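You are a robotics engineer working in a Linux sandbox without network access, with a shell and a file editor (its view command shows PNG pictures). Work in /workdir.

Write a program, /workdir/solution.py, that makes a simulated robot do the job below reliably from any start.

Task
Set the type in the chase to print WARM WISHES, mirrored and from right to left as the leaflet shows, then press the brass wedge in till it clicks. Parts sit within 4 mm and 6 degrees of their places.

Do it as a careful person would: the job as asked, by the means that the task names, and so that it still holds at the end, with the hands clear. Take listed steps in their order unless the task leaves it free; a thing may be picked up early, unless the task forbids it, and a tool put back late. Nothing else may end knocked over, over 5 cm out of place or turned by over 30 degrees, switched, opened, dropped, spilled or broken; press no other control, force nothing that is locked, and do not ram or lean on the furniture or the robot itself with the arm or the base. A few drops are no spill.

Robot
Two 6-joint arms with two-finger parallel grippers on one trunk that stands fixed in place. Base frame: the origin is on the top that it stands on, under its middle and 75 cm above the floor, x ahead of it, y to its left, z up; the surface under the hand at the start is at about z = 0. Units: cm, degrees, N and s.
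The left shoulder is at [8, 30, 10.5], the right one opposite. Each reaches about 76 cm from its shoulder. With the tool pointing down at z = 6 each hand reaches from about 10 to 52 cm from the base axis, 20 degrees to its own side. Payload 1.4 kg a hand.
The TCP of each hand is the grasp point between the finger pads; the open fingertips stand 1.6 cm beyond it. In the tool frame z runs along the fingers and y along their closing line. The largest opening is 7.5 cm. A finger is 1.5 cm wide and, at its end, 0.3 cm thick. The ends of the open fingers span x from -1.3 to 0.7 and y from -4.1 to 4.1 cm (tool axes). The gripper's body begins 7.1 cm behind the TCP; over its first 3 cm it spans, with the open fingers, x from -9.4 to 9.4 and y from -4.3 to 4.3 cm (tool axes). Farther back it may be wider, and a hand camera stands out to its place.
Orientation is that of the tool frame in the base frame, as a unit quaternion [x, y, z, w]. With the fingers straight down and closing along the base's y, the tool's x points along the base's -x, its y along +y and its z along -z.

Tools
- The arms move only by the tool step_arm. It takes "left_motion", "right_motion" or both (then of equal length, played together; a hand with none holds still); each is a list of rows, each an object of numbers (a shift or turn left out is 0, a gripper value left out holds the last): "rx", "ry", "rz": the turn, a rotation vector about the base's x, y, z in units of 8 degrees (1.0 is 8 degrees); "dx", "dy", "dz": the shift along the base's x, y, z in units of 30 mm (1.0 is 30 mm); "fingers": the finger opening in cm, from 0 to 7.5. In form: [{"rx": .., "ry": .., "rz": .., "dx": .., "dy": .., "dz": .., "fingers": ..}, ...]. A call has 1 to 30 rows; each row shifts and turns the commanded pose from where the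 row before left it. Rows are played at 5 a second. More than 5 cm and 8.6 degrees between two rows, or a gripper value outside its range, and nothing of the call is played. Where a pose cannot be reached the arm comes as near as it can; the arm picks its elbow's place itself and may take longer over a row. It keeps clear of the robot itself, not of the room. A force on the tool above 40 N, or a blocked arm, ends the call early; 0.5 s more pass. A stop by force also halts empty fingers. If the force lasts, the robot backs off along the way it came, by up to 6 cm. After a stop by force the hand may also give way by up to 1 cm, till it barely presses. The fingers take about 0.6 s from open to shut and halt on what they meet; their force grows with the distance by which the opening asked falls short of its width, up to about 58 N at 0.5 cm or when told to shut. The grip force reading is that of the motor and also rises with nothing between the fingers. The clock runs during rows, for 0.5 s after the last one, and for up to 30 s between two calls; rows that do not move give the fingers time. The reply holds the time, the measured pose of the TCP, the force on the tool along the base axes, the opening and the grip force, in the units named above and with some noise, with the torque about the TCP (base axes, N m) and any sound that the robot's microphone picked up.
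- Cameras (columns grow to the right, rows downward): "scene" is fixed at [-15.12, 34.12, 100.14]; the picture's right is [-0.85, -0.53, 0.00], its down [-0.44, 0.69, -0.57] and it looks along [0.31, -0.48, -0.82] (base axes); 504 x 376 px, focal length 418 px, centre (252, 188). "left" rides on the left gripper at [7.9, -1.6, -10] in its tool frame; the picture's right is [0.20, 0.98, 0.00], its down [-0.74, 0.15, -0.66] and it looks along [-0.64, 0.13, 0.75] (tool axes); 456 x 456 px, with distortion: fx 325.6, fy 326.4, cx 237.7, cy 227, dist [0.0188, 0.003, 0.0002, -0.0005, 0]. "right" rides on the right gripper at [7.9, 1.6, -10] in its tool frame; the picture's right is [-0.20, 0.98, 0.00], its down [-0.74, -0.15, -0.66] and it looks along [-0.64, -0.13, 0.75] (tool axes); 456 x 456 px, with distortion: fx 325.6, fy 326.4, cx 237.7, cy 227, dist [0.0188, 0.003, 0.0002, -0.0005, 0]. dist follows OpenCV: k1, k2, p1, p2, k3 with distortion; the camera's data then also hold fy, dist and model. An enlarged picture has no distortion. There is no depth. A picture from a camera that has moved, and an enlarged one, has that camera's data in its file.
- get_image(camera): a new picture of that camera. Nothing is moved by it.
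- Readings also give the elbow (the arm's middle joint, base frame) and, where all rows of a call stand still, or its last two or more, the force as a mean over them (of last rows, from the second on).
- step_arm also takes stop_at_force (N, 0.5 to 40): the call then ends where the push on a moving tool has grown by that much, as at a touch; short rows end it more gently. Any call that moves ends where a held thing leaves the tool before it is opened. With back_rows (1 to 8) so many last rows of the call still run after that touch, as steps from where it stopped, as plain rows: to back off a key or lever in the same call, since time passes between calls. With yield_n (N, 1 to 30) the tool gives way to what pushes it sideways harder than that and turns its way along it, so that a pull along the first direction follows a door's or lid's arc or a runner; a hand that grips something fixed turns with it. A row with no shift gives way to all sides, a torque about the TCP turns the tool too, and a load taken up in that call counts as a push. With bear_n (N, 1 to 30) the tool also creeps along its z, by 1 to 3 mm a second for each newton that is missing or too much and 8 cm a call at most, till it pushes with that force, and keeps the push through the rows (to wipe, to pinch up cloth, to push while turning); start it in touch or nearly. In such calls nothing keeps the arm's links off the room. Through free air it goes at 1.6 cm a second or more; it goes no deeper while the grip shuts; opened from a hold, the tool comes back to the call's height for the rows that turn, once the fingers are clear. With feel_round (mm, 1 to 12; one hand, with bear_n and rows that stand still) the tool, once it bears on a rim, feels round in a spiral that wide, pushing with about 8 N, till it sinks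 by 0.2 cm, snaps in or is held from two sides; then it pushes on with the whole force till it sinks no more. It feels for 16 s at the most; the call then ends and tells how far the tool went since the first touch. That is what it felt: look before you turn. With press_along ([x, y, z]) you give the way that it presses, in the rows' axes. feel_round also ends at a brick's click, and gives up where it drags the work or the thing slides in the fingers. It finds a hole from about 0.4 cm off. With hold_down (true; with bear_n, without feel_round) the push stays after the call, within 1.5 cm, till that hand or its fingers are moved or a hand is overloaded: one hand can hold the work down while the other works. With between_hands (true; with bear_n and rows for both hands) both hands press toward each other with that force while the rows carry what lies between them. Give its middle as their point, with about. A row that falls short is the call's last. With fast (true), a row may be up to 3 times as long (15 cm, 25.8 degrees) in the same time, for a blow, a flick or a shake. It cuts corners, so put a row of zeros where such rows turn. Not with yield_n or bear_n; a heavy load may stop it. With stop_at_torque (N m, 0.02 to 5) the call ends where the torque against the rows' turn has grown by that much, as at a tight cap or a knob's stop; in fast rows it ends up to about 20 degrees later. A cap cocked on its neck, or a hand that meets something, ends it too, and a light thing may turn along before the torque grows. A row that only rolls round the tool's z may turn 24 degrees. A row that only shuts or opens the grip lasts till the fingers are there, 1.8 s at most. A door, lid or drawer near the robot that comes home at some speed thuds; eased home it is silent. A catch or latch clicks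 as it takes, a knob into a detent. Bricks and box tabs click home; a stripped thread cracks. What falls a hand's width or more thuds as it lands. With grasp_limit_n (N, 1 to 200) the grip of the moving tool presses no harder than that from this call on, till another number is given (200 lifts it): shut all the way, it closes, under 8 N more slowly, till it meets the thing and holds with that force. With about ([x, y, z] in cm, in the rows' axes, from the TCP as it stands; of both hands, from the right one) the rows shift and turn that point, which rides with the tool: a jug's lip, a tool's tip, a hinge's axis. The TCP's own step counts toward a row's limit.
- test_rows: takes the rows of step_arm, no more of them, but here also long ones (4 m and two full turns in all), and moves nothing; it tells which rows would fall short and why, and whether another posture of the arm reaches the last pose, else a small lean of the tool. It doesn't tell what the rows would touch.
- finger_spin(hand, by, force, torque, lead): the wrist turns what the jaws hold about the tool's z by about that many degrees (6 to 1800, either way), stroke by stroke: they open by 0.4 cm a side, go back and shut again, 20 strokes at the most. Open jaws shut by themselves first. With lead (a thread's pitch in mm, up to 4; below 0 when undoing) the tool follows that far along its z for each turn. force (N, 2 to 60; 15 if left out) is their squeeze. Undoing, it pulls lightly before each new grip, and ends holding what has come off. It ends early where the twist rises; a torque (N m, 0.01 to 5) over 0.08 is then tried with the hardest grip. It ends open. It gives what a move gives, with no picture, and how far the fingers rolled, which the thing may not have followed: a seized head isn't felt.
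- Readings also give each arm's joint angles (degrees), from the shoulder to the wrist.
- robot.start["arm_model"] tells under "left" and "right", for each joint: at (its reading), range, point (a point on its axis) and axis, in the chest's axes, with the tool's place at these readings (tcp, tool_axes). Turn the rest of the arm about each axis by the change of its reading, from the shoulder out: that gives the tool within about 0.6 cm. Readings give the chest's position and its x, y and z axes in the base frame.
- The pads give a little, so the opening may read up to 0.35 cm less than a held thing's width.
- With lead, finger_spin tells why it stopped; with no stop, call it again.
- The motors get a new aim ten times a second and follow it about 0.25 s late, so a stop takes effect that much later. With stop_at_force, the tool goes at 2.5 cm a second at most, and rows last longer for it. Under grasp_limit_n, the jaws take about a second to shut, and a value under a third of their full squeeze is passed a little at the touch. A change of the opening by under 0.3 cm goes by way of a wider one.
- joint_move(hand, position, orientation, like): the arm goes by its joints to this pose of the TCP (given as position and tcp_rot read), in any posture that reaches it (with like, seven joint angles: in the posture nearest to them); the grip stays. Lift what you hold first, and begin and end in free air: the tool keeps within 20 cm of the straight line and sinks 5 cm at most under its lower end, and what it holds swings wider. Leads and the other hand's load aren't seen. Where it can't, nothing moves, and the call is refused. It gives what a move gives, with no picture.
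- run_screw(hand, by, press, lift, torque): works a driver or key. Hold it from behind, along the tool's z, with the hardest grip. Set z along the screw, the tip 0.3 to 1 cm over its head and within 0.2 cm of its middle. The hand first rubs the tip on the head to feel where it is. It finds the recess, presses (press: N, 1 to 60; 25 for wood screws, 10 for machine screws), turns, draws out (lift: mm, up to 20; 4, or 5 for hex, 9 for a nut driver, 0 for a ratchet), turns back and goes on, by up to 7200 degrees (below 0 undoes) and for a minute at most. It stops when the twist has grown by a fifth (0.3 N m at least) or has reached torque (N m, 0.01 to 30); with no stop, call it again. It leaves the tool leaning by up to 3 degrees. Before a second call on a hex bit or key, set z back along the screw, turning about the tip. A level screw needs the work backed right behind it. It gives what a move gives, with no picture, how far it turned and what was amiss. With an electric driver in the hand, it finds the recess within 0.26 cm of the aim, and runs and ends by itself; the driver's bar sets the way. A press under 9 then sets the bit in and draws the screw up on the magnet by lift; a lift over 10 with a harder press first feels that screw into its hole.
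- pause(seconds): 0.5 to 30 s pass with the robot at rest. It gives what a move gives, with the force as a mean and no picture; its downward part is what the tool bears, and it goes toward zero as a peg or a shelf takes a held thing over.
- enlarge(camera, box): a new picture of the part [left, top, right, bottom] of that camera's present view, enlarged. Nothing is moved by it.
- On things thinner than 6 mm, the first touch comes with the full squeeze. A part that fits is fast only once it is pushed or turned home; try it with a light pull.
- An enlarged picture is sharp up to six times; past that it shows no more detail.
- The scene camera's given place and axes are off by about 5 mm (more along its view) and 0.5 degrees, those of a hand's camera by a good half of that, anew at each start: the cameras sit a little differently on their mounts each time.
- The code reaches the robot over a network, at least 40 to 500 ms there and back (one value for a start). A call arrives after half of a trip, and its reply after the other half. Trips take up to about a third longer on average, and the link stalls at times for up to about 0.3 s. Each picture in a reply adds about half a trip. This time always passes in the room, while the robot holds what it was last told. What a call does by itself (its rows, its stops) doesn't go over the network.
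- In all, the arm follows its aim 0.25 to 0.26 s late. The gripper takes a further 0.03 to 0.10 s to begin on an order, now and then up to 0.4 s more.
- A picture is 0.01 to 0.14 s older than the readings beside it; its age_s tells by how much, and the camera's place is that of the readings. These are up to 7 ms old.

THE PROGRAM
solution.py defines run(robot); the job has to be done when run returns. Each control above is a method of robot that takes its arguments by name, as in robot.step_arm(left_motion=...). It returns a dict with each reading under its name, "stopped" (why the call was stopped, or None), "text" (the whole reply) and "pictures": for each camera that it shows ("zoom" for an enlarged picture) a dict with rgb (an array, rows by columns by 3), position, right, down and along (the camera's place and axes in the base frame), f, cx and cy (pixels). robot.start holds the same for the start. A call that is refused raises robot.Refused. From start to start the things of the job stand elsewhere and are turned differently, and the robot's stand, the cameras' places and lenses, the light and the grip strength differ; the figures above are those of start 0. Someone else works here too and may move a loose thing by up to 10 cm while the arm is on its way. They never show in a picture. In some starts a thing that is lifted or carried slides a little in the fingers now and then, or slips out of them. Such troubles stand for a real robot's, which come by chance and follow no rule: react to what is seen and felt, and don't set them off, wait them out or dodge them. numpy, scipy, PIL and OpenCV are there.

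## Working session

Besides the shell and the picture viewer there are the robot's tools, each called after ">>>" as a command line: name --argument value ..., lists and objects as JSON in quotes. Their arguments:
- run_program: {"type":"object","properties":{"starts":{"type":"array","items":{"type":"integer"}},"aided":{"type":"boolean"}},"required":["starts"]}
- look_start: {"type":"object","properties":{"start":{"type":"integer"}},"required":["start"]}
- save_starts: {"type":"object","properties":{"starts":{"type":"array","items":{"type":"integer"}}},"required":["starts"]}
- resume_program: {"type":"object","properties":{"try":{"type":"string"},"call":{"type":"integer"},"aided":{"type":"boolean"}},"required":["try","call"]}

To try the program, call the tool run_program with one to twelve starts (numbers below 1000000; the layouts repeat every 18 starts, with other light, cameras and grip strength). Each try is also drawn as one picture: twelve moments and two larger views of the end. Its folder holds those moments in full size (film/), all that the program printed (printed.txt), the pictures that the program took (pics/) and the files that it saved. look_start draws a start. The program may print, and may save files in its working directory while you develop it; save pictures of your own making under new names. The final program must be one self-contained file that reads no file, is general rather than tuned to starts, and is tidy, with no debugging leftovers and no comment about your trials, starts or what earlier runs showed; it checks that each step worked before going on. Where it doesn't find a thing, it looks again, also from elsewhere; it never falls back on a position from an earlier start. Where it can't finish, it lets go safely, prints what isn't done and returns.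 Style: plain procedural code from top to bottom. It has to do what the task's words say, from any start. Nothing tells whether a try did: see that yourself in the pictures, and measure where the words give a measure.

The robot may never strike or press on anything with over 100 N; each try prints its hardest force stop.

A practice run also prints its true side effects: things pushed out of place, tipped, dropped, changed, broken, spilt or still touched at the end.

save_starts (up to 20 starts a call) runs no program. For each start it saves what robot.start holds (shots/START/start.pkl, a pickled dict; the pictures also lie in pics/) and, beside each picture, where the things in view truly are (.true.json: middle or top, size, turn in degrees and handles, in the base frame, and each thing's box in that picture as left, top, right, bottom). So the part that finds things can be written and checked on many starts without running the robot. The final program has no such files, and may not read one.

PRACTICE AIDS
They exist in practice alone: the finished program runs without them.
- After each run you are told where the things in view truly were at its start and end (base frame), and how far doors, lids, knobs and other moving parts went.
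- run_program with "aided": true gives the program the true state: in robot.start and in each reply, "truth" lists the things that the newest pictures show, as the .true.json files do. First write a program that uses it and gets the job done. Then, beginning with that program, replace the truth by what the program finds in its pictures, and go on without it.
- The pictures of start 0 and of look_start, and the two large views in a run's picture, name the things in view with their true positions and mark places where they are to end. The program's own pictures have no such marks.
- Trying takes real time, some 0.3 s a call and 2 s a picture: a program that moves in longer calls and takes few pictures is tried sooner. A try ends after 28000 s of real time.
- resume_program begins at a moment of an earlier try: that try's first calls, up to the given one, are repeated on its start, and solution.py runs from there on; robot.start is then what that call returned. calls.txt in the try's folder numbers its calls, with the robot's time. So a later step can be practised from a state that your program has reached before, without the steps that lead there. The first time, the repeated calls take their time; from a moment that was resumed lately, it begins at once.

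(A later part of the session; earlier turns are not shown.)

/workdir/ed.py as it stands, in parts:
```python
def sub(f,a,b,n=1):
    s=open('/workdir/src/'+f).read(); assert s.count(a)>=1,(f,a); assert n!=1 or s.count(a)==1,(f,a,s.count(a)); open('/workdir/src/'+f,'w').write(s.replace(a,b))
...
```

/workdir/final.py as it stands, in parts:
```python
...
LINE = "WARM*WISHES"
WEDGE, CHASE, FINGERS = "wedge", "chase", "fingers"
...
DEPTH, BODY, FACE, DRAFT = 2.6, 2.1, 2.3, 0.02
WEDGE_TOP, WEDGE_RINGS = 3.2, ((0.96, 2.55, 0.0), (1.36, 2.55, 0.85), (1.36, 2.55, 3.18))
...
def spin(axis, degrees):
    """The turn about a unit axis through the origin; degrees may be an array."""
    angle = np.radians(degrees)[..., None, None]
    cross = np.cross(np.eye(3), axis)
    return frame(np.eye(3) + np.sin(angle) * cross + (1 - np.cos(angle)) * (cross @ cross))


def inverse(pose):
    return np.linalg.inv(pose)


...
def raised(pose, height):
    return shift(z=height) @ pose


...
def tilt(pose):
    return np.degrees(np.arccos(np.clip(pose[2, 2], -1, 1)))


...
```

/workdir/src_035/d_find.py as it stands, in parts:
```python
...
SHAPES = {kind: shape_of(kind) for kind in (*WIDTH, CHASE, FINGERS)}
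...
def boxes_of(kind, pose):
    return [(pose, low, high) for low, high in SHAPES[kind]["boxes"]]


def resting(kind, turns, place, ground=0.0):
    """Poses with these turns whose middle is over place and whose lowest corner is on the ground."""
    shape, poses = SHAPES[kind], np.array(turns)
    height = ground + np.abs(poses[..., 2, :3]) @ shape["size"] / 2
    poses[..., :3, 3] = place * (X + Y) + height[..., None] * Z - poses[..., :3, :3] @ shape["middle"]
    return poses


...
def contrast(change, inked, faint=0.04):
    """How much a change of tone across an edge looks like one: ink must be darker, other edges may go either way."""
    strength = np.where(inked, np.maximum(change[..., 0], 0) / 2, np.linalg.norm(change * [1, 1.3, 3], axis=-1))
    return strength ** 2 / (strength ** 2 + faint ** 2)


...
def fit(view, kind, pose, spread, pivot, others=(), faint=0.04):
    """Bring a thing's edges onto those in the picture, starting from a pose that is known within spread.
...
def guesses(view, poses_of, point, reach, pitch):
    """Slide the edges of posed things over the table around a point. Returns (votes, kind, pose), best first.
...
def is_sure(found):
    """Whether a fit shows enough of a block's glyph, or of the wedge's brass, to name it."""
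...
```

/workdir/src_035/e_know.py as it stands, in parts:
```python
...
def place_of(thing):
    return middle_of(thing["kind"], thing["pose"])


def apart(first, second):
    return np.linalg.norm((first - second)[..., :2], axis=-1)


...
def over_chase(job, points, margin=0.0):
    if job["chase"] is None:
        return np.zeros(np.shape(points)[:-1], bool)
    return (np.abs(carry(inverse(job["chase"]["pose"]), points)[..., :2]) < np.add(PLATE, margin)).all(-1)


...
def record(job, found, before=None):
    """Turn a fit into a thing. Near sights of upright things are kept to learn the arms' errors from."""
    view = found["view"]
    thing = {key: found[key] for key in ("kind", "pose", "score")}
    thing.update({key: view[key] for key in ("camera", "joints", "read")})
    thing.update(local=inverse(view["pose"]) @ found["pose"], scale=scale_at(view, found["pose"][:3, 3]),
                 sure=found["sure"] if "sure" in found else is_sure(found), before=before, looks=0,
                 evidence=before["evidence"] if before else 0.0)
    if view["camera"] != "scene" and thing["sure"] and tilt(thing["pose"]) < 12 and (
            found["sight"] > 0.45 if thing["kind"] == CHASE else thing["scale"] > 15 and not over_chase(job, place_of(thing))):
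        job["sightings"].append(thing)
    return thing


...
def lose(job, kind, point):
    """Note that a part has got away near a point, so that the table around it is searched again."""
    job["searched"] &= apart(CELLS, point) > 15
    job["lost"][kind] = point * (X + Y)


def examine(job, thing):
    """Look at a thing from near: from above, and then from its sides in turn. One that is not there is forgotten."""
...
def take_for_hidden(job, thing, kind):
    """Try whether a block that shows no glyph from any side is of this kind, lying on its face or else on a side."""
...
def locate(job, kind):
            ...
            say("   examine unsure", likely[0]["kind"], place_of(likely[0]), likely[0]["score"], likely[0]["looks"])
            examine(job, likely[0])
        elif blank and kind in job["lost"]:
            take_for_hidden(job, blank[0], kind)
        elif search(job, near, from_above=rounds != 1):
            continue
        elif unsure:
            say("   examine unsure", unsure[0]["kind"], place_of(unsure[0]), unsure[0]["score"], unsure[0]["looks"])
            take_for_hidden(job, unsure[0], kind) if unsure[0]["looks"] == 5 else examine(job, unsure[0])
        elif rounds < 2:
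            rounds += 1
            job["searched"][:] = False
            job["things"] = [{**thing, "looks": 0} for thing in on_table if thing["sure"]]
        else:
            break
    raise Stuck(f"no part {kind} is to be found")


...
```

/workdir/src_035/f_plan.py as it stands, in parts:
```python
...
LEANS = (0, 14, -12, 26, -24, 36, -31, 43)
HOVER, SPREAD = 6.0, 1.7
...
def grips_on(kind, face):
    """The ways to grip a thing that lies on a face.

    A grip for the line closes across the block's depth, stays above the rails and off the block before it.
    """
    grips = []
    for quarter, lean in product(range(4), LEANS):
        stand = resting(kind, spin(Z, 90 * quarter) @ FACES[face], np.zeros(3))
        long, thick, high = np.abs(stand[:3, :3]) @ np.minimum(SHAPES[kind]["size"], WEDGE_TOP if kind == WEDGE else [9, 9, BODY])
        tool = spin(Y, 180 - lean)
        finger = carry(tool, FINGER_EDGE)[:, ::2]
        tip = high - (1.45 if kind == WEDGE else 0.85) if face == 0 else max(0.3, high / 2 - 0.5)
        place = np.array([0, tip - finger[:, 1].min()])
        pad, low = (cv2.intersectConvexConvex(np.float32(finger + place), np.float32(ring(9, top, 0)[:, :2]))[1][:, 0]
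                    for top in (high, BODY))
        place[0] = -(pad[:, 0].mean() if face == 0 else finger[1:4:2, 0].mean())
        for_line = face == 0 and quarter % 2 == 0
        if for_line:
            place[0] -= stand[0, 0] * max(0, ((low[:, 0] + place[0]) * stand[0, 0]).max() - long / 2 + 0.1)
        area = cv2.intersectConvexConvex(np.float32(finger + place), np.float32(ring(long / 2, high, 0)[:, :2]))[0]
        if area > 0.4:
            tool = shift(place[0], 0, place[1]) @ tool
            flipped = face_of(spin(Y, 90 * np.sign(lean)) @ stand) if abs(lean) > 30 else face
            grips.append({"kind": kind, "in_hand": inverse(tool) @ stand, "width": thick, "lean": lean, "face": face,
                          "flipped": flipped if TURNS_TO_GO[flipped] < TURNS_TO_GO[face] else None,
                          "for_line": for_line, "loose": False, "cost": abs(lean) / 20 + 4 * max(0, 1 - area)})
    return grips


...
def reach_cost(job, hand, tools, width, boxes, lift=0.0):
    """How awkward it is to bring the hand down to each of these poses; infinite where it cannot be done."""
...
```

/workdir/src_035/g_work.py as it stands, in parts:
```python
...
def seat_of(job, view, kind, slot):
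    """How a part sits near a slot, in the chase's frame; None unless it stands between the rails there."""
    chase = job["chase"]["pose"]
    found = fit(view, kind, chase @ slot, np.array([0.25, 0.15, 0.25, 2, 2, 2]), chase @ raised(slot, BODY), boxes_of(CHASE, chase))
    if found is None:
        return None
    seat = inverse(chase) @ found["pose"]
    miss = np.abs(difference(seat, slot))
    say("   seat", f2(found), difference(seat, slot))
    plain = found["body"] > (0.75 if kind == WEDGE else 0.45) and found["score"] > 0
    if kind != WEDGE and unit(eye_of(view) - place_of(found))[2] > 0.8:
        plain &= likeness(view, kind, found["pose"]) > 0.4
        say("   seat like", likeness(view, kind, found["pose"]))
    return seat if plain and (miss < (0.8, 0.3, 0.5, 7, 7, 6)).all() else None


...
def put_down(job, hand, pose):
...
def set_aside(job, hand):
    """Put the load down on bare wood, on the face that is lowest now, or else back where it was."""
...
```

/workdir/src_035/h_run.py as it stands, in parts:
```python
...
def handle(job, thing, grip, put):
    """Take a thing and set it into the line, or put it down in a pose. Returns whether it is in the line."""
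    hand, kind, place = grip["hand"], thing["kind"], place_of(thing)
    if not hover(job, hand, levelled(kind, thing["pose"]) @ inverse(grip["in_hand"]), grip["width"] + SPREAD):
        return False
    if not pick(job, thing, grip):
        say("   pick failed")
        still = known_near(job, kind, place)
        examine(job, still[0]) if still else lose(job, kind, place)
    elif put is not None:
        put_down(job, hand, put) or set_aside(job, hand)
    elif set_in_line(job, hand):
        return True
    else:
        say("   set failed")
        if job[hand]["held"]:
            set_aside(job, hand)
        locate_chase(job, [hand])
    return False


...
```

```bash
cd /workdir && grep -v '^\s*say(' src/d_find.py
```

```text
# ---------------------------------------------------------------- shapes

def ring(half_x, half_y, z, x=0.0):
    return np.array([(x - half_x, -half_y, z), (x + half_x, -half_y, z), (x + half_x, half_y, z), (x - half_x, half_y, z)])


def glyph_loops(kind):
    """A glyph's outlines, each run through with the ink on its left."""
    loops = [np.array(text.split(), float).reshape(-1, 2) / 100 for text in GLYPHS.get(kind, "").split("/") if text]
    if kind == "*":
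        loops = [np.vstack([loops[0] @ spin(Z, turn)[:2, :2].T for turn in range(0, 360, 60)])]
    return [loop if (cv2.contourArea(np.float32(loop), True) > 0) == (index == 0) else loop[::-1]
            for index, loop in enumerate(loops)]


def shape_of(kind):
    """A thing's edges, cut into short pieces, and the boxes that fill it."""
    if kind == CHASE:
        rings = [ring(*PLATE, 0.1), ring(*PLATE, FLOOR), ring(0.3, 0.8, RAIL_TOP, INLAY)]
        rings += [ring(*half, z) for half, z in product((RAILS, CHANNEL), (FLOOR, RAIL_TOP))]
        boxes = [((-PLATE[0], -PLATE[1], 0), (*PLATE, FLOOR))]
        for side in (1, -1):
            boxes.append(np.sort([(-RAILS[0], side * CHANNEL[1], 0), (RAILS[0], side * RAILS[1], RAIL_TOP)], axis=0))
            boxes.append(np.sort([(side * CHANNEL[0], -RAILS[1], 0), (side * RAILS[0], RAILS[1], RAIL_TOP)], axis=0))
        edges, size = [], np.array([2 * PLATE[0], 2 * PLATE[1], RAIL_TOP])
    elif kind == FINGERS:
        lines = [(FINGER_EDGE + WIDE_OPEN / 2 * Y) * [1, side, 1] for side in (1, -1)]
        edges, rings, boxes, size = [(a, b, 0) for line in lines for a, b in zip(line, line[1:])], [], [], np.zeros(3)
    else:
        width = WIDTH[kind]
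        levels = WEDGE_RINGS if kind == WEDGE else ((width, DEPTH, 0), (width, DEPTH, BODY))
        rings = [ring(wide / 2, deep / 2, z) for wide, deep, z in levels]
        edges = [(a, b, 0) for low, high in zip(rings, rings[1:]) for a, b in zip(low, high)]
        boxes = [(np.maximum(low[0], high[0] * (X + Y)), np.minimum(high[2], low[2] + 9 * Z)) for low, high in zip(rings, rings[1:])]
        rings, size = [rings[0], rings[-1]], np.array([width, DEPTH, WEDGE_TOP if kind == WEDGE else FACE])
    glyph = [np.column_stack([loop, np.full(len(loop), BODY)]) for loop in glyph_loops(kind)]
    for inked, loops in enumerate((rings, glyph)):
        edges += [(a, b, inked) for loop in loops for a, b in zip(loop, np.roll(loop, -1, axis=0))]
    pieces = []
    for a, b, inked in edges:
        count = max(1, round(np.linalg.norm((b - a) * [0.45 if kind == CHASE else 1, 1, 1]) / 0.3))
        pieces += [(a + (b - a) * (index + 0.5) / count, (b - a) / count / 2, inked) for index in range(count)]
    points, halves, inked = (np.array(column) for column in zip(*pieces))
    return {"points": points, "halves": halves, "inked": inked > 0, "boxes": np.array(boxes, float), "size": size,
            "middle": size * Z / 2}


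SHAPES = {kind: shape_of(kind) for kind in (*WIDTH, CHASE, FINGERS)}


def filled_chase(line):
    """The chase's shape with the blocks of a line in it. The last two lend it their edges."""
    shape = shape_of(CHASE)
    for index, (kind, slot) in enumerate(line):
        part = SHAPES[kind]
        added = {"boxes": np.sort(carry(slot, part["boxes"]), axis=1)}
        if index >= len(line) - 2:
            added.update(points=carry(slot, part["points"]), halves=part["halves"] @ slot[:3, :3].T, inked=part["inked"])
        shape.update({key: np.concatenate([shape[key], values]) for key, values in added.items()})
    return shape


def middle_of(kind, pose):
    return carry(pose, SHAPES[kind]["middle"])


def boxes_of(kind, pose):
    return [(pose, low, high) for low, high in SHAPES[kind]["boxes"]]


def resting(kind, turns, place, ground=0.0):
    """Poses with these turns whose middle is over place and whose lowest corner is on the ground."""
    shape, poses = SHAPES[kind], np.array(turns)
    height = ground + np.abs(poses[..., 2, :3]) @ shape["size"] / 2
    poses[..., :3, 3] = place * (X + Y) + height[..., None] * Z - poses[..., :3, :3] @ shape["middle"]
    return poses


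def hidden(points, eye, boxes):
    """Which points have one of the boxes between themselves and the eye; all in the boxes' own frame."""
    ray = eye - points + 1e-9
    covered = np.zeros(ray.shape[:-1], bool)
    for low, high in boxes:
        first, second = (low + 0.02 - points) / ray, (high - 0.02 - points) / ray
        enter, leave = np.minimum(first, second).max(-1), np.maximum(first, second).min(-1)
        covered = covered | (enter < leave) & (leave > 0) & (enter < 1)
    return covered


def edges_seen(kind, poses, eye):
    """Where the pieces of a thing's edges appear to the eye, and which of them it can see, for several poses."""
    shape = SHAPES[kind]
    eyes = carry(inverse(poses), eye[None])
    outward = unit(np.cross(shape["halves"], Z))
    behind = shape["inked"] & (((eyes - shape["points"]) * (outward * (FACE - BODY) + DRAFT * Z)).sum(-1) < 0)
    points = shape["points"] + behind[..., None] * ((FACE - BODY) * Z - DRAFT * outward)
    facing = unit(eyes - shape["middle"])[..., 2] > 0.3
    seen = ~hidden(points, eyes, shape["boxes"]) & (facing | ~shape["inked"])
    return carry(poses, points), shape["halves"] @ np.swapaxes(poses[:, :3, :3], 1, 2), seen


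# ---------------------------------------------------------------- matching shapes to a picture

def contrast(change, inked, faint=0.04):
    """How much a change of tone across an edge looks like one: ink must be darker, other edges may go either way."""
    strength = np.where(inked, np.maximum(change[..., 0], 0) / 2, np.linalg.norm(change * [1, 1.3, 3], axis=-1))
    return strength ** 2 / (strength ** 2 + faint ** 2)


def edge_peaks(view, pixels, along, inked, reach, faint):
    """Look across each piece of edge: the offsets in pixels of the changes of tone there, and their contrasts."""
    across, steps = unit(along[:, ::-1] * [-1, 1]), np.arange(-reach - 1, reach + 2)
    grid = (pixels[:, None, None] + steps[:, None, None] * across[:, None, None]
            + np.linspace(-0.7, 0.7, 5)[:, None] * along[:, None, None]).astype(np.float32).reshape(len(pixels), -1, 2)
    tone = cv2.remap(view["tone"], grid, None, cv2.INTER_LINEAR).reshape(len(pixels), -1, 5, 3).mean(2)
    clear = cv2.remap(view["clear"], grid, None, cv2.INTER_LINEAR).reshape(len(pixels), -1, 5).min(2) > 0.99
    change = tone[:, 2:] - tone[:, :-2]
    strength = np.where(inked[:, None], np.maximum(change[..., 0], 0), np.linalg.norm(change * [1, 1.3, 3], axis=-1))
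    before, here, after = strength[:, :-2], strength[:, 1:-1], strength[:, 2:]
    weights = contrast(change[:, 1:-1], inked[:, None], faint) * ((here > before) & (here >= after) & clear[:, 4:] & clear[:, :-4])
    offsets = steps[2:-2] + np.clip((before - after) / (2 * (before - 2 * here + after) - 1e-9), -0.5, 0.5)
    best = np.argsort(-weights, axis=1)[:, :min(14, reach)]
    return np.take_along_axis(offsets, best, 1), np.take_along_axis(weights, best, 1)


def fit(view, kind, pose, spread, pivot, others=(), faint=0.04):
    """Bring a thing's edges onto those in the picture, starting from a pose that is known within spread.

    spread holds cm along and degrees about the axes of the pose pivot; others are boxes that may hide the thing.
    Returns the pose with the shares of edges that are in sight and that match, or None.
    """
    shape, chance = SHAPES[kind], np.random.default_rng(0)
    local, state = inverse(pivot) @ pose, np.zeros(6)

    def posed(values):
        return pivot @ offset(values * spread) @ local

    narrow, fine = 1.0, max(1.0, 0.022 * scale_at(view, pivot[:3, 3]))
    for _ in range(5):
        points, halves, seen = (item[0] for item in edges_seen(kind, posed(state)[None], eye_of(view)))
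        facing = seen.sum()
        seen &= sample(view, "clear", points[None])[0] > 0.99
        for other, low, high in others:
            seen &= ~hidden(carry(inverse(other), points), carry(inverse(other), eye_of(view)), [(low, high)])
        if seen.sum() < 12:
            return None
        points, inked = points[seen], shape["inked"][seen]
        pixels = project(view, points)
        along = project(view, points + halves[seen]) - pixels
        moved = [project(view, carry(posed(state + step) @ inverse(posed(state)), points)) for step in 0.01 * np.eye(6)]
        lever = ((np.array(moved) - pixels) * unit(along[:, ::-1] * [-1, 1])).sum(-1).T / 0.01
        doubt = narrow * np.median(np.linalg.norm(lever, axis=1))
        reach = int(np.clip(2.5 * doubt, 4 * fine, 110))
        offsets, weights = edge_peaks(view, pixels, along, inked, reach, faint)
        coarse, trials = max(1.3 * fine, doubt / 6), np.zeros((1, 6))
        if doubt > 2 * fine:
            table = (weights[:, None] * np.exp(
                -0.5 * ((np.arange(-reach, reach + 1)[:, None] - offsets[:, None]) / coarse) ** 2)).max(2)
            table[:, [0, -1]] = 0
            trials = np.vstack([trials, chance.normal(size=(int(min(5000, 150 * doubt)), 6)) * narrow])
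            columns = np.clip(np.rint(trials @ lever.T).astype(int) + reach, 0, 2 * reach)
            votes = table[np.arange(len(table)), columns].sum(1) - 0.5 * ((trials + state) ** 2).sum(1)
            trials = trials[np.argsort(-votes)[:int(min(40, 2 * doubt))]]
        for width in np.geomspace(1.3 * coarse, fine, 9):
            misses = offsets - (trials @ lever.T)[..., None]
            matches = weights * np.exp(-0.5 * (misses / width) ** 2)
            nearest = matches.argmax(2)[..., None]
            matches, misses = (np.take_along_axis(item, nearest, 2)[..., 0] for item in (matches, misses))
            normal = (matches[:, None] * lever.T) @ lever / width ** 2 + 2 * np.eye(6)
            pull = (matches * misses) @ lever / width ** 2 - 2 * (trials + state)
            trials = trials + np.linalg.solve(normal, pull[..., None])[..., 0]
        best = np.argmax(matches.sum(1) - 0.7 * ((trials + state) ** 2).sum(1))
        state, matches, narrow = state + trials[best], matches[best], narrow / 3.5
        if doubt < 2 * fine and np.abs(lever @ trials[best]).max() < 2 * fine:
            break
    length = 2 * np.linalg.norm(halves[seen], axis=1)
    body, ink = (matches[part] @ length[part] / (length[part].sum() + 0.3) for part in (~inked, inked))
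    return {"kind": kind, "pose": posed(state), "sight": seen.sum() / facing, "body": body, "ink": ink,
            "inked": inked.sum() / max(1, shape["inked"].sum()), "score": (matches - 0.5) @ length, "view": view}


def guesses(view, poses_of, point, reach, pitch):
    """Slide the edges of posed things over the table around a point. Returns (votes, kind, pose), best first.

    poses_of holds poses at the point for each kind; reach is how far they slide in steps of pitch.
    """
    slide = int(reach / pitch)
    half = slide + int((14 if CHASE in poses_of else 4.5) / pitch)
    steps = (np.arange(3 * (2 * half + 1)) - 3 * half - 1) * pitch / 3
    plane = point + steps[:, None, None] * X + steps[:, None] * Y
    tone, clear = (cv2.resize(sample(view, layer, plane), (2 * half + 1,) * 2, interpolation=cv2.INTER_AREA)
                   for layer in ("tone", "clear"))
    slopes = np.stack(np.gradient(cv2.GaussianBlur(tone, (0, 0), 0.6), axis=(0, 1))) * 1.3
    clear, near = cv2.erode(clear, np.ones((5, 5))) > 0.99, cv2.getStructuringElement(cv2.MORPH_CROSS, (3, 3))
    layers = []
    for inked, angle in product((False, True), np.radians(np.arange(16) * 22.5)):
        across, beside = (np.cos(turn) * slopes[0] + np.sin(turn) * slopes[1] for turn in (angle, angle + np.pi / 2))
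        strength = np.linalg.norm(across, axis=-1)
        aligned = (strength ** 2 / (strength ** 2 + (beside ** 2).sum(-1) + 1e-9)) ** 3
        match = (contrast(across, inked) * aligned * clear).astype(np.float32)
        layers.append(np.where(clear, 50 * (match + cv2.dilate(match, near)) - 40, -8).astype(np.int8))
    windows = np.lib.stride_tricks.sliding_window_view(np.array(layers), (2 * slide + 1,) * 2, axis=(1, 2))

    def on_plane(points):
        ray = points - eye_of(view)
        return (eye_of(view) + ray * (point[2] - eye_of(view)[2]) / ray[..., 2:] - point)[..., :2] / pitch

    found = []
    for kind, poses in poses_of.items():
        shape = SHAPES[kind]
        points, halves, seen = edges_seen(kind, poses, eye_of(view))
        cells = on_plane(points)
        along = on_plane(points + halves) - cells
        layer = np.rint(np.arctan2(-along[..., 0], along[..., 1]) * 8 / np.pi).astype(int) % 16 + 16 * shape["inked"]
        cells = np.clip(np.rint(cells).astype(int) + half - slide, 0, 2 * (half - slide))
        length = 0.02 * np.linalg.norm(shape["halves"], axis=1).mean()
        for pose, shown, index, cell in zip(poses, seen, layer, cells):
            votes = windows[index[shown], cell[shown, 0], cell[shown, 1]].sum(0, dtype=np.int16)
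            best = np.array(np.unravel_index(votes.argmax(), votes.shape))
            found.append((votes.max() * length, kind, shift(*(best - slide) * pitch) @ pose))
    return sorted(found, key=lambda guess: -guess[0])


# ---------------------------------------------------------------- finding things

UPRIGHT = spin(Z, np.arange(0, 360, 10))
TIPPED = np.vstack([UPRIGHT @ spin(axis, angle) for axis, angle in ((Y, 90), (Y, -90), (X, 90), (X, -90), (X, 180))])
TILTS = spin(X, np.degrees(np.arccos(np.linspace(0.996, -0.996, 240)))) @ spin(Z, 137.5 * np.arange(240))
ASKEW = np.vstack([spin(Z, turn) @ TILTS for turn in range(0, 360, 12)])


def table_in_sight(view, cells=CELLS, slant=60):
    return (sample(view, "clear", cells) > 0.99) & (unit(eye_of(view) - cells)[..., 2] > np.cos(np.radians(slant)))


def read_colours(job, view):
    """Add layers for wood, trays, tan blocks, brass and grey, judged against the wood that this camera has seen.

    A tray tints the blocks in it, so whatever looks like wood within a tray counts as tan.
    """
    tones = sample(view, "tone", CELLS)[table_in_sight(view) & (CELLS[..., 0] > -5)]
    tones = tones[(tones[:, 1] > 0.33) & (np.abs(tones[:, 2] + 0.04) < 0.07)]
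    known = job["wood tones"].setdefault(view["camera"], [(0.64, -0.035)])
    if len(tones) > 300:
        known += [(np.percentile(tones[:, 1], 60), np.median(tones[:, 2]))] * 2
    warm, yellow = np.moveaxis(cv2.GaussianBlur(view["tone"], (0, 0), 1.0)[..., 1:] - np.median(known, axis=0), -1, 0)
    for name, mask in (("wood", (warm > -0.24) & (np.abs(yellow) < 0.04)),
                       ("tray", (warm > -0.3) & (yellow < -0.15) | (warm < -0.55) & (yellow > 0.15)),
                       ("tan", (warm > -0.3) & (yellow > 0.04)),
                       ("brass", (warm > 0.17) & (yellow > 0.08)),
                       ("grey", (warm < -0.3) & (np.abs(yellow) < 0.15))):
        view[name] = mask * view["clear"]
    on_tray = CELLS[sample(view, "tray", CELLS) > 0.5]
    if len(on_tray):
        kernel = np.ones((int(2.2 * scale_at(view, on_tray.mean(0))) * 2 + 1,) * 2)
        enclosed = cv2.morphologyEx(cv2.medianBlur(view["tray"], 5), cv2.MORPH_CLOSE, kernel, borderValue=0)
        view["tan"] = np.maximum(view["tan"], enclosed * view["clear"] * ((warm > -0.3) & (yellow > -0.06)))


def silhouette(view, kind, pose, grow=0.0):
    """A mask of the pixels that a thing covers."""
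    shape, mask = SHAPES[kind], np.zeros(view["clear"].shape, np.uint8)
    corners = shape["middle"] + (shape["size"] / 2 + grow) * list(product((1, -1), repeat=3))
    return cv2.fillConvexPoly(mask, cv2.convexHull(np.rint(project(view, carry(pose, corners))).astype(np.int32)), 1) > 0


def likeness(view, kind, pose):
    """How well the dark and the light of a block's face go with its glyph, from -1 to 1. Pale print counts for less."""
    steps = np.arange(-1.2, 1.21, 0.06)
    ink = np.zeros((len(steps),) * 2, np.uint8)
    loops = [np.rint((loop + 1.2) / 0.06 * 8).astype(np.int32) for loop in glyph_loops(kind)]
    cv2.fillPoly(ink, loops, 1, shift=3)
    face = carry(pose, steps[:, None, None] * Y + steps[:, None] * X + (BODY + FACE) / 2 * Z)
    shown = (sample(view, "clear", face) > 0.99) & (np.abs(steps) < WIDTH[kind] / 2 - 0.08)
    if shown.sum() < 100 or np.ptp(ink[shown]) == 0:
        return 0.0
    inked, light = ink[shown] > 0, sample(view, "tone", face)[shown, 0]
    darker = np.percentile(light[~inked], 70) - np.median(light[inked])
    return -np.corrcoef(inked, light)[0, 1] * np.clip(darker / (0.55 if kind == "I" else 0.3), 0, 1)


def judge(found):
    """Add to a fit how much of it has the thing's colour and how like its glyph it is."""
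    view, kind, pose = found["view"], found["kind"], found["pose"]
    inside = silhouette(view, kind, pose, -0.15) & (view["clear"] > 0)
    found["brass"], found["tan"] = (view[layer][inside].sum() / (inside.sum() + 1) for layer in ("brass", "tan"))
    found["like"] = likeness(view, kind, pose) if kind in GLYPHS and found["inked"] > 0.3 else 0.0
    return found


def along_ray(view, point):
    ray = unit(point - eye_of(view))
    side = unit(np.cross(ray, view["pose"][:3, 1]))
    return frame(np.column_stack([side, np.cross(ray, side), ray]), point)


def refit(view, kind, pose, cm=0.15, depth=1.0, degrees=4.0, others=()):
    """Fit a thing that is known within cm across the line of sight and within depth along it."""
    pivot = along_ray(view, middle_of(kind, pose))
    found = fit(view, kind, pose, np.array([cm, cm, depth, degrees, degrees, degrees]), pivot, others)
    return found and judge(found)


def best_of(fits):
    return max(filter(None, fits), key=lambda found: found["score"], default=None)


def identify(view, point, kinds, turns, higher=0.0):
    """The best fit among these kinds and turns for what lies near a point, on the table or so much higher."""
    ray = point - eye_of(view)
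    point, tried, fits = point + higher * ray / ray[2], [], []
    for _, kind, pose in guesses(view, {kind: resting(kind, turns, point, higher + 0.15) for kind in kinds}, point, 1.7, 0.12):
        misses = [np.abs(difference(pose, before)) for same, before in tried if same == kind]
        if all(miss[:3].max() > 0.4 or miss[3:].max() > 25 for miss in misses):
            tried.append((kind, pose))
            fits.append(refit(view, kind, pose))
        if len(tried) == 5:
            break
    return best_of(fits)


def is_sure(found):
    """Whether a fit shows enough of a block's glyph, or of the wedge's brass, to name it."""
    if found is None or found["sight"] < 0.7 or found["body"] < 0.6:
        return False
    if found["kind"] == WEDGE:
        return found["brass"] > 0.55 and found["body"] > 0.68
    return found["like"] > 0.65 and found["ink"] > 0.55 and found["score"] > 4


def recognise(view, point, fallen=()):
    """The best fit for what lies near a point, upright or not. The kinds that have fallen may lie askew on something."""
    found = identify(view, point, WIDTH, UPRIGHT)
    if not is_sure(found) or found["kind"] == WEDGE:
        if found and found["brass"] > 0.4:
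            found = best_of([found, identify(view, point, [WEDGE], UPRIGHT), identify(view, point, [WEDGE], TIPPED)])
        else:
            found = best_of([found, identify(view, point, [*sorted(set(LINE)), WEDGE], TIPPED)])
    if fallen and (not is_sure(found) or found["kind"] in fallen):
        askew = best_of(identify(view, point, fallen, ASKEW, higher) for higher in (0.35, 2.35))
        if askew and (found is None or askew["score"] > found["score"] + 1):
            return askew
    return found


def next_spot(view, tan, where):
    """The point at block height, among these cells, that has most tan around it, or None."""
    share = cv2.GaussianBlur(sample({**view, "tan": tan}, "tan", CELLS + 1.5 * Z), (0, 0), 0.9 / PITCH) * where
    cell = np.unravel_index(share.argmax(), share.shape)
    return CELLS[cell] + 1.5 * Z if share[cell] > 0.17 else None


def inlay_sign(view, pose):
    """How much warmer than the rails beside it the end bar is where the brass inlay should be."""
    spots = carry(pose, [[(INLAY, y, RAIL_TOP) for y in (-0.5, 0, 0.5, -1.8, 1.8)]])
    warm = sample(view, "tone", spots)[0, :, 1]
    return np.median(warm[:3]) - warm[3:].max() if sample(view, "clear", spots).min() > 0.99 else 0.0


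def find_chase(view, point, reach, known=None):
    """The chase within reach of a point, or None.

    It is sure if its heading was known before, or if the inlay shows which end is which.
    """
    turns = np.arange(0, 180, 2.5) if known is None else known + np.arange(-45, 46, 2.5)
    best = guesses(view, {CHASE: resting(CHASE, spin(Z, turns), point)}, point * (X + Y) + 1.3 * Z, reach, 0.25)[:2]
    found = best_of(refit(view, CHASE, pose, 0.5, 1.0, 2.5) for _, _, pose in best)
    if found is None or found["body"] < (0.68 if known is None else 0.62) or found["score"] < 25:
        return None
    signs = [inlay_sign(view, found["pose"] @ spin(Z, turn)) for turn in (0, 180)] if known is None else [1, 0]
    found["pose"] = found["pose"] @ spin(Z, 180 * np.argmax(signs))
    found["sure"] = max(signs) - max(0, min(signs)) > 0.25
    return found


def grey_spots(view):
    """The middles of the few grey patches on the table that are nearest to the chase in size."""
    sight = table_in_sight(view, slant=66) & (CELLS[..., 0] > -5)
    grey, seen = sample(view, "grey", CELLS) * sight, sight.astype(np.float32)
    around = cv2.GaussianBlur(grey, (0, 0), 9 / PITCH) / (cv2.GaussianBlur(seen, (0, 0), 9 / PITCH) + 0.01)
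    stand_out = cv2.GaussianBlur(grey, (0, 0), 4 / PITCH) - around
    spots = []
    while stand_out.max() > 0.13 and len(spots) < 3:
        spots.append(CELLS[np.unravel_index(stand_out.argmax(), CORE.shape)])
        stand_out[np.linalg.norm(CELLS - spots[-1], axis=-1) < 10] = 0
    return spots
```

```bash
cd /workdir && python fin.py && for f in src/[a-z]_*.py; do grep -v '^\s*say(' $f | awk -v f=$f 'length>125{print f": "$0}'; done; grep -c SLIPPED runs/02[678]*/out.txt runs/03[0-5]*/out.txt | grep -v ":0"
```

```text
2088 lines; longest 138 ; over 125: 18
src/d_find.py:         boxes = [(np.maximum(low[0], high[0] * (X + Y)), np.minimum(high[2], low[2] + 9 * Z)) for low, high in zip(rings, rings[1:])]
src/d_find.py:     weights = contrast(change[:, 1:-1], inked[:, None], faint) * ((here > before) & (here >= after) & clear[:, 4:] & clear[:, :-4])
src/d_find.py:     for _, kind, pose in guesses(view, {kind: resting(kind, turns, point, higher + 0.15) for kind in kinds}, point, 1.7, 0.12):
src/e_know.py:     """Enter in the map the wood and the trays that a picture shows, short of their far borders. Near and steep sights count most."""
src/e_know.py:             found["sight"] > 0.45 if thing["kind"] == CHASE else thing["scale"] > 15 and not over_chase(job, place_of(thing))):
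src/e_know.py:     return [kind for kind in sorted({*LINE[len(job["line"]):], WEDGE} & set(job["lost"])) if apart(job["lost"][kind], point) < 15]
src/e_know.py:         likely = [thing for thing in unsure if thing["looks"] == 0 or thing["scale"] > 15 and thing["score"] > 2.5 and thing["looks"] < 5]
src/e_know.py:         blank = [thing for thing in unsure if thing["looks"] == 5 and thing["scale"] > 15 and apart(place_of(thing), near) < 20]
src/e_know.py:         in_the_way = [thing for thing in sure + unsure if over_chase(job, place_of(thing)) and (thing["sure"] or thing["looks"] < 3)]
src/f_plan.py:         long, thick, high = np.abs(stand[:3, :3]) @ np.minimum(SHAPES[kind]["size"], WEDGE_TOP if kind == WEDGE else [9, 9, BODY])
src/f_plan.py:     things = [(thing["kind"], thing["pose"]) for thing in job["things"] if thing is not but and (thing["sure"] or thing["scale"] > 15)]
src/f_plan.py:     return np.array([grip["cost"] + reach_cost(job, grip["hand"], poses @ inverse(grip["in_hand"]), grip["width"] + SPREAD, boxes)
src/f_plan.py:         ends = [(face, 0)] * (rank < 8) + [(grip["flipped"], short) for short in (0, 7, 13, 19) if grip["flipped"] is not None]
src/g_work.py:     """Fit a thing that should be within cm of where it was. One that is farther off must show plainly. Returns the fit, or None."""
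src/g_work.py:     if is_sure(found) or found and (found["body"] > 0.55 and found["tan"] > 0.35 or found["like"] > 0.8 and found["ink"] > 0.7):
src/g_work.py:     poses = np.array([shift(*depth * ray) @ thing["pose"] @ spin(Z, turn) for depth, turn in product(range(-2, 3), (-8, 0, 8))])
src/g_work.py:     found = fit(view, kind, chase @ slot, np.array([0.25, 0.15, 0.25, 2, 2, 2]), chase @ raised(slot, BODY), boxes_of(CHASE, chase))
src/h_run.py:     """Press on the wedge's top with shut fingers. Returns whether it has clicked; one that is not in its gap is left alone."""
runs/026_start5/out.txt:2
runs/033_start159/out.txt:1
```

```bash
cd /workdir && python - <<'E'
from ed import *
sub("d_find.py", '''np.minimum(high[2], low[2] + 9 * Z)) for low, high in zip(rings, rings[1:])]''', '''np.minimum(high[2], low[2] + 9 * Z))
                 for low, high in zip(rings, rings[1:])]''')
sub("d_find.py", '''    weights = contrast(change[:, 1:-1], inked[:, None], faint) * ((here > before) & (here >= after) & clear[:, 4:] & clear[:, :-4])
''', '''    peaks = (here > before) & (here >= after) & clear[:, 4:] & clear[:, :-4]
    weights = contrast(change[:, 1:-1], inked[:, None], faint) * peaks
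''')
sub("d_find.py", '''    for _, kind, pose in guesses(view, {kind: resting(kind, turns, point, higher + 0.15) for kind in kinds}, point, 1.7, 0.12):
''', '''    poses_of = {kind: resting(kind, turns, point, higher + 0.15) for kind in kinds}
    for _, kind, pose in guesses(view, poses_of, point, 1.7, 0.12):
''')
sub("e_know.py", '''    """Enter in the map the wood and the trays that a picture shows, short of their far borders. Near and steep sights count most."""
''', '''    """Enter in the map the wood and the trays that a picture shows, short of their far borders.

    Near and steep sights count most.
    """
''')
sub("e_know.py", '''    if view["camera"] != "scene" and thing["sure"] and tilt(thing["pose"]) < 12 and (
            found["sight"] > 0.45 if thing["kind"] == CHASE else thing["scale"] > 15 and not over_chase(job, place_of(thing))):
        job["sightings"].append(thing)
''', '''    if thing["kind"] == CHASE:
        plain = found["sight"] > 0.45
    else:
        plain = thing["scale"] > 15 and not over_chase(job, place_of(thing))
    if plain and view["camera"] != "scene" and thing["sure"] and tilt(thing["pose"]) < 12:
        job["sightings"].append(thing)
''')
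sub("e_know.py", '''    return [kind for kind in sorted({*LINE[len(job["line"]):], WEDGE} & set(job["lost"])) if apart(job["lost"][kind], point) < 15]
''', '''    missing = {*LINE[len(job["line"]):], WEDGE} & set(job["lost"])
    return [kind for kind in sorted(missing) if apart(job["lost"][kind], point) < 15]
''')
sub("e_know.py", '''        likely = [thing for thing in unsure if thing["looks"] == 0 or thing["scale"] > 15 and thing["score"] > 2.5 and thing["looks"] < 5]
        blank = [thing for thing in unsure if thing["looks"] == 5 and thing["scale"] > 15 and apart(place_of(thing), near) < 20]
        in_the_way = [thing for thing in sure + unsure if over_chase(job, place_of(thing)) and (thing["sure"] or thing["looks"] < 3)]
''', '''        likely = [thing for thing in unsure
                  if thing["looks"] == 0 or thing["scale"] > 15 and thing["score"] > 2.5 and thing["looks"] < 5]
        blank = [thing for thing in unsure
                 if thing["looks"] == 5 and thing["scale"] > 15 and apart(place_of(thing), near) < 20]
        in_the_way = [thing for thing in sure + unsure
                      if over_chase(job, place_of(thing)) and (thing["sure"] or thing["looks"] < 3)]
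''')
sub("e_know.py", '''            take_for_hidden(job, unsure[0], kind) if unsure[0]["looks"] == 5 else examine(job, unsure[0])
''', '''            if unsure[0]["looks"] == 5:
                take_for_hidden(job, unsure[0], kind)
            else:
                examine(job, unsure[0])
''')
sub("f_plan.py", '''        long, thick, high = np.abs(stand[:3, :3]) @ np.minimum(SHAPES[kind]["size"], WEDGE_TOP if kind == WEDGE else [9, 9, BODY])
''', '''        long, thick, high = np.abs(stand[:3, :3]) @ body
''')
sub("f_plan.py", '''    grips = []
    for quarter, lean in product(range(4), LEANS):
''', '''    grips, body = [], np.minimum(SHAPES[kind]["size"], WEDGE_TOP if kind == WEDGE else [9, 9, BODY])
    for quarter, lean in product(range(4), LEANS):
''')
sub("f_plan.py", '''for thing in job["things"] if thing is not but and (thing["sure"] or thing["scale"] > 15)]''', '''for thing in job["things"]
              if thing is not but and (thing["sure"] or thing["scale"] > 15)]''')
sub("f_plan.py", '''    return np.array([grip["cost"] + reach_cost(job, grip["hand"], poses @ inverse(grip["in_hand"]), grip["width"] + SPREAD, boxes)
                     for grip in grips]).reshape(len(grips), len(poses))
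''', '''    costs = [grip["cost"] + reach_cost(job, grip["hand"], poses @ inverse(grip["in_hand"]), grip["width"] + SPREAD, boxes)
             for grip in grips]
    return np.array(costs).reshape(len(grips), len(poses))
''')
sub("f_plan.py", '''        ends = [(face, 0)] * (rank < 8) + [(grip["flipped"], short) for short in (0, 7, 13, 19) if grip["flipped"] is not None]
''', '''        ends = [(face, 0)] if rank < 8 else []
        if grip["flipped"] is not None:
            ends += [(grip["flipped"], short) for short in (0, 7, 13, 19)]
''')
sub("g_work.py", '''    """Fit a thing that should be within cm of where it was. One that is farther off must show plainly. Returns the fit, or None."""
''', '''    """The fit of a thing that should be within cm of where it was, or None. One that is farther off must show plainly."""
''')
sub("g_work.py", '''    if is_sure(found) or found and (found["body"] > 0.55 and found["tan"] > 0.35 or found["like"] > 0.8 and found["ink"] > 0.7):
        return found
''', '''    fair = found and (found["body"] > 0.55 and found["tan"] > 0.35 or found["like"] > 0.8 and found["ink"] > 0.7)
    if fair or is_sure(found):
        return found
''')
sub("g_work.py", '''@ spin(Z, turn) for depth, turn in product(range(-2, 3), (-8, 0, 8))])''', '''@ spin(Z, turn)
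                      for depth, turn in product(range(-2, 3), (-8, 0, 8))])''')
sub("g_work.py", '''    chase = job["chase"]["pose"]
    found = fit(view, kind, chase @ slot, np.array([0.25, 0.15, 0.25, 2, 2, 2]), chase @ raised(slot, BODY), boxes_of(CHASE, chase))
''', '''    chase, spread = job["chase"]["pose"], np.array([0.25, 0.15, 0.25, 2, 2, 2])
    found = fit(view, kind, chase @ slot, spread, chase @ raised(slot, BODY), boxes_of(CHASE, chase))
''')
sub("h_run.py", '''    """Press on the wedge's top with shut fingers. Returns whether it has clicked; one that is not in its gap is left alone."""
''', '''    """Press on the wedge's top with shut fingers, if it stands in its gap. Returns whether it has clicked."""
''')
sub("h_run.py", '''        examine(job, still[0]) if still else lose(job, kind, place)
    elif put is not None:
        put_down(job, hand, put) or set_aside(job, hand)
''', '''        if still:
            examine(job, still[0])
        else:
            lose(job, kind, place)
    elif put is not None:
        if not put_down(job, hand, put):
            set_aside(job, hand)
''')
E
python fin.py && python -m pyflakes final.py 2>/dev/null; python - <<'E'
import ast
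t=ast.parse(open('/workdir/final.py').read())
for n in ast.walk(t):
    if isinstance(n,ast.Expr) and isinstance(n.value,(ast.IfExp,ast.BoolOp)): print('expr stmt',n.lineno)
E
grep -n "#" final.py | cut -c1-140; sed -n '/^def let_go/,$p' final.py; sed -n '/^def sight_load/,/^def sight_work/p' final.py; grep -n "print(" final.py
```

```text
2114 lines; longest 125 ; over 125: 0
20:# Blocks: widths, and the glyphs' outlines (holes after a slash) in tenths of a mm.
44:# The chase: half sizes of plate, rails and channel, and the heights of the channel's floor and the rails.
49:# For each part: how far from tight it is set, so that the play in the line is shared out, and the last push along the
50:# channel that brings it into touch with the part before it or, for the wedge, with the far end.
54:# The sides and the rolls with which a part is tilted in between the rails.
57:# The gripper as balls in the tool frame: x, y (for a finger, outward from its pad), z and radius.
72:# The map of the table: its cells, and the space between the arms that is taken to be free of tall things.
87:# ---------------------------------------------------------------- poses
147:# ---------------------------------------------------------------- the arms
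254:# ---------------------------------------------------------------- room to move
357:# ---------------------------------------------------------------- moving
479:# ---------------------------------------------------------------- pictures
601:# ---------------------------------------------------------------- shapes
703:# ---------------------------------------------------------------- matching shapes to a picture
826:# ---------------------------------------------------------------- finding things
992:# ---------------------------------------------------------------- what is known of the table
1397:# ---------------------------------------------------------------- choosing grips and places
1600:# ---------------------------------------------------------------- handling the parts
1943:# ---------------------------------------------------------------- the job
def let_go(job):
    """Lower whatever is held until it rests, let go of it and lift the hands."""
    for hand in HANDS:
        if job[hand]["held"]:
            height = load_of(job, hand)[2, 3]
            job[hand]["held"] = None
            move(job, hand, raised(true_pose(job, hand), -height), pace=0.5, stop_at_force=10)
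            set_fingers(job, hand, min(opening(job, hand) + 1.5, WIDE_OPEN))
        rise(job, hand, max(0.0, 10 - true_pose(job, hand)[2, 3]))


def run(robot):
    job = new_job(robot)
    try:
        prepare(job)
        for kind in LINE:
            set_part(job, kind)
        job["heard"].clear()
        for _ in range(3):
            set_part(job, WEDGE)
            if has_clicked(job) or press_wedge(job):
                break
        else:
            raise Stuck("the wedge has not clicked")
        astray = parts_astray(job)
        uncover(job, job["chase"]["pose"][:3, 3])
        print("Not seen in place: " + " ".join(astray) if astray else "The line is set and the wedge has clicked home.")
    except (Stuck, robot.Refused) as trouble:
        let_go(job)
        print(f"Stopped: {trouble}. Not done:", *[*LINE, WEDGE][len(job["line"]):])
def sight_load(job, hand, view):
    """Find how the load sits between the fingers: about as it was taken, unless it has clearly slid."""
    held, tool = job[hand]["held"], tool_in(job, view)
    view = {**view, "clear": clear_of_robot(job, view, [np.sign(job[hand]["lens"][1, 3])])}
    load = tool @ held["as_taken"]
    pivot = frame(tool[:3, :3], middle_of(held["kind"], load))
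    boxes = boxes_of(CHASE, job["chase"]["pose"])
    found, slid = None, False
    for cm, degrees, margin in ((0.15, 1.5, 0), (0.6, 1.5, 2), (0.6, 15, 5)):
        other = fit(view, held["kind"], load, np.array([cm, 0.08, cm, 1.2, degrees, 1.2]), pivot, boxes)
        if other and (found is None or other["score"] > found["score"] + margin):
            found, slid = other, margin > 0
    if found is None or found["body"] < 0.45:
        return False
    held["in_hand"] = inverse(tool) @ found["pose"]
    if slid:
        held["as_taken"] = held["in_hand"]
    return True


def sight_work(job, hand, span, reach):
2111:        print("Not seen in place: " + " ".join(astray) if astray else "The line is set and the wedge has clicked home.")
2114:        print(f"Stopped: {trouble}. Not done:", *[*LINE, WEDGE][len(job["line"]):])
```

```bash
cd /workdir && rm -rf src_036 && cp -r src src_036 && python fin.py /workdir/solution.py && cp solution.py final_036.py && python -c "import runpy; print(callable(runpy.run_path('solution.py')['run']))" && md5sum solution.py && cat > chk.py <<'E'
"""usage: paste-free check of a final try from its folder"""
import sys, glob
for d in sorted(glob.glob('/workdir/runs/%s_*' % sys.argv[1])):
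    print(d, open(d + '/printed.txt').read().strip())
E
```

```text
2114 lines; longest 125 ; over 125: 0
True
0b5e1acc181ee00cad466ed822b0e16b  solution.py
```

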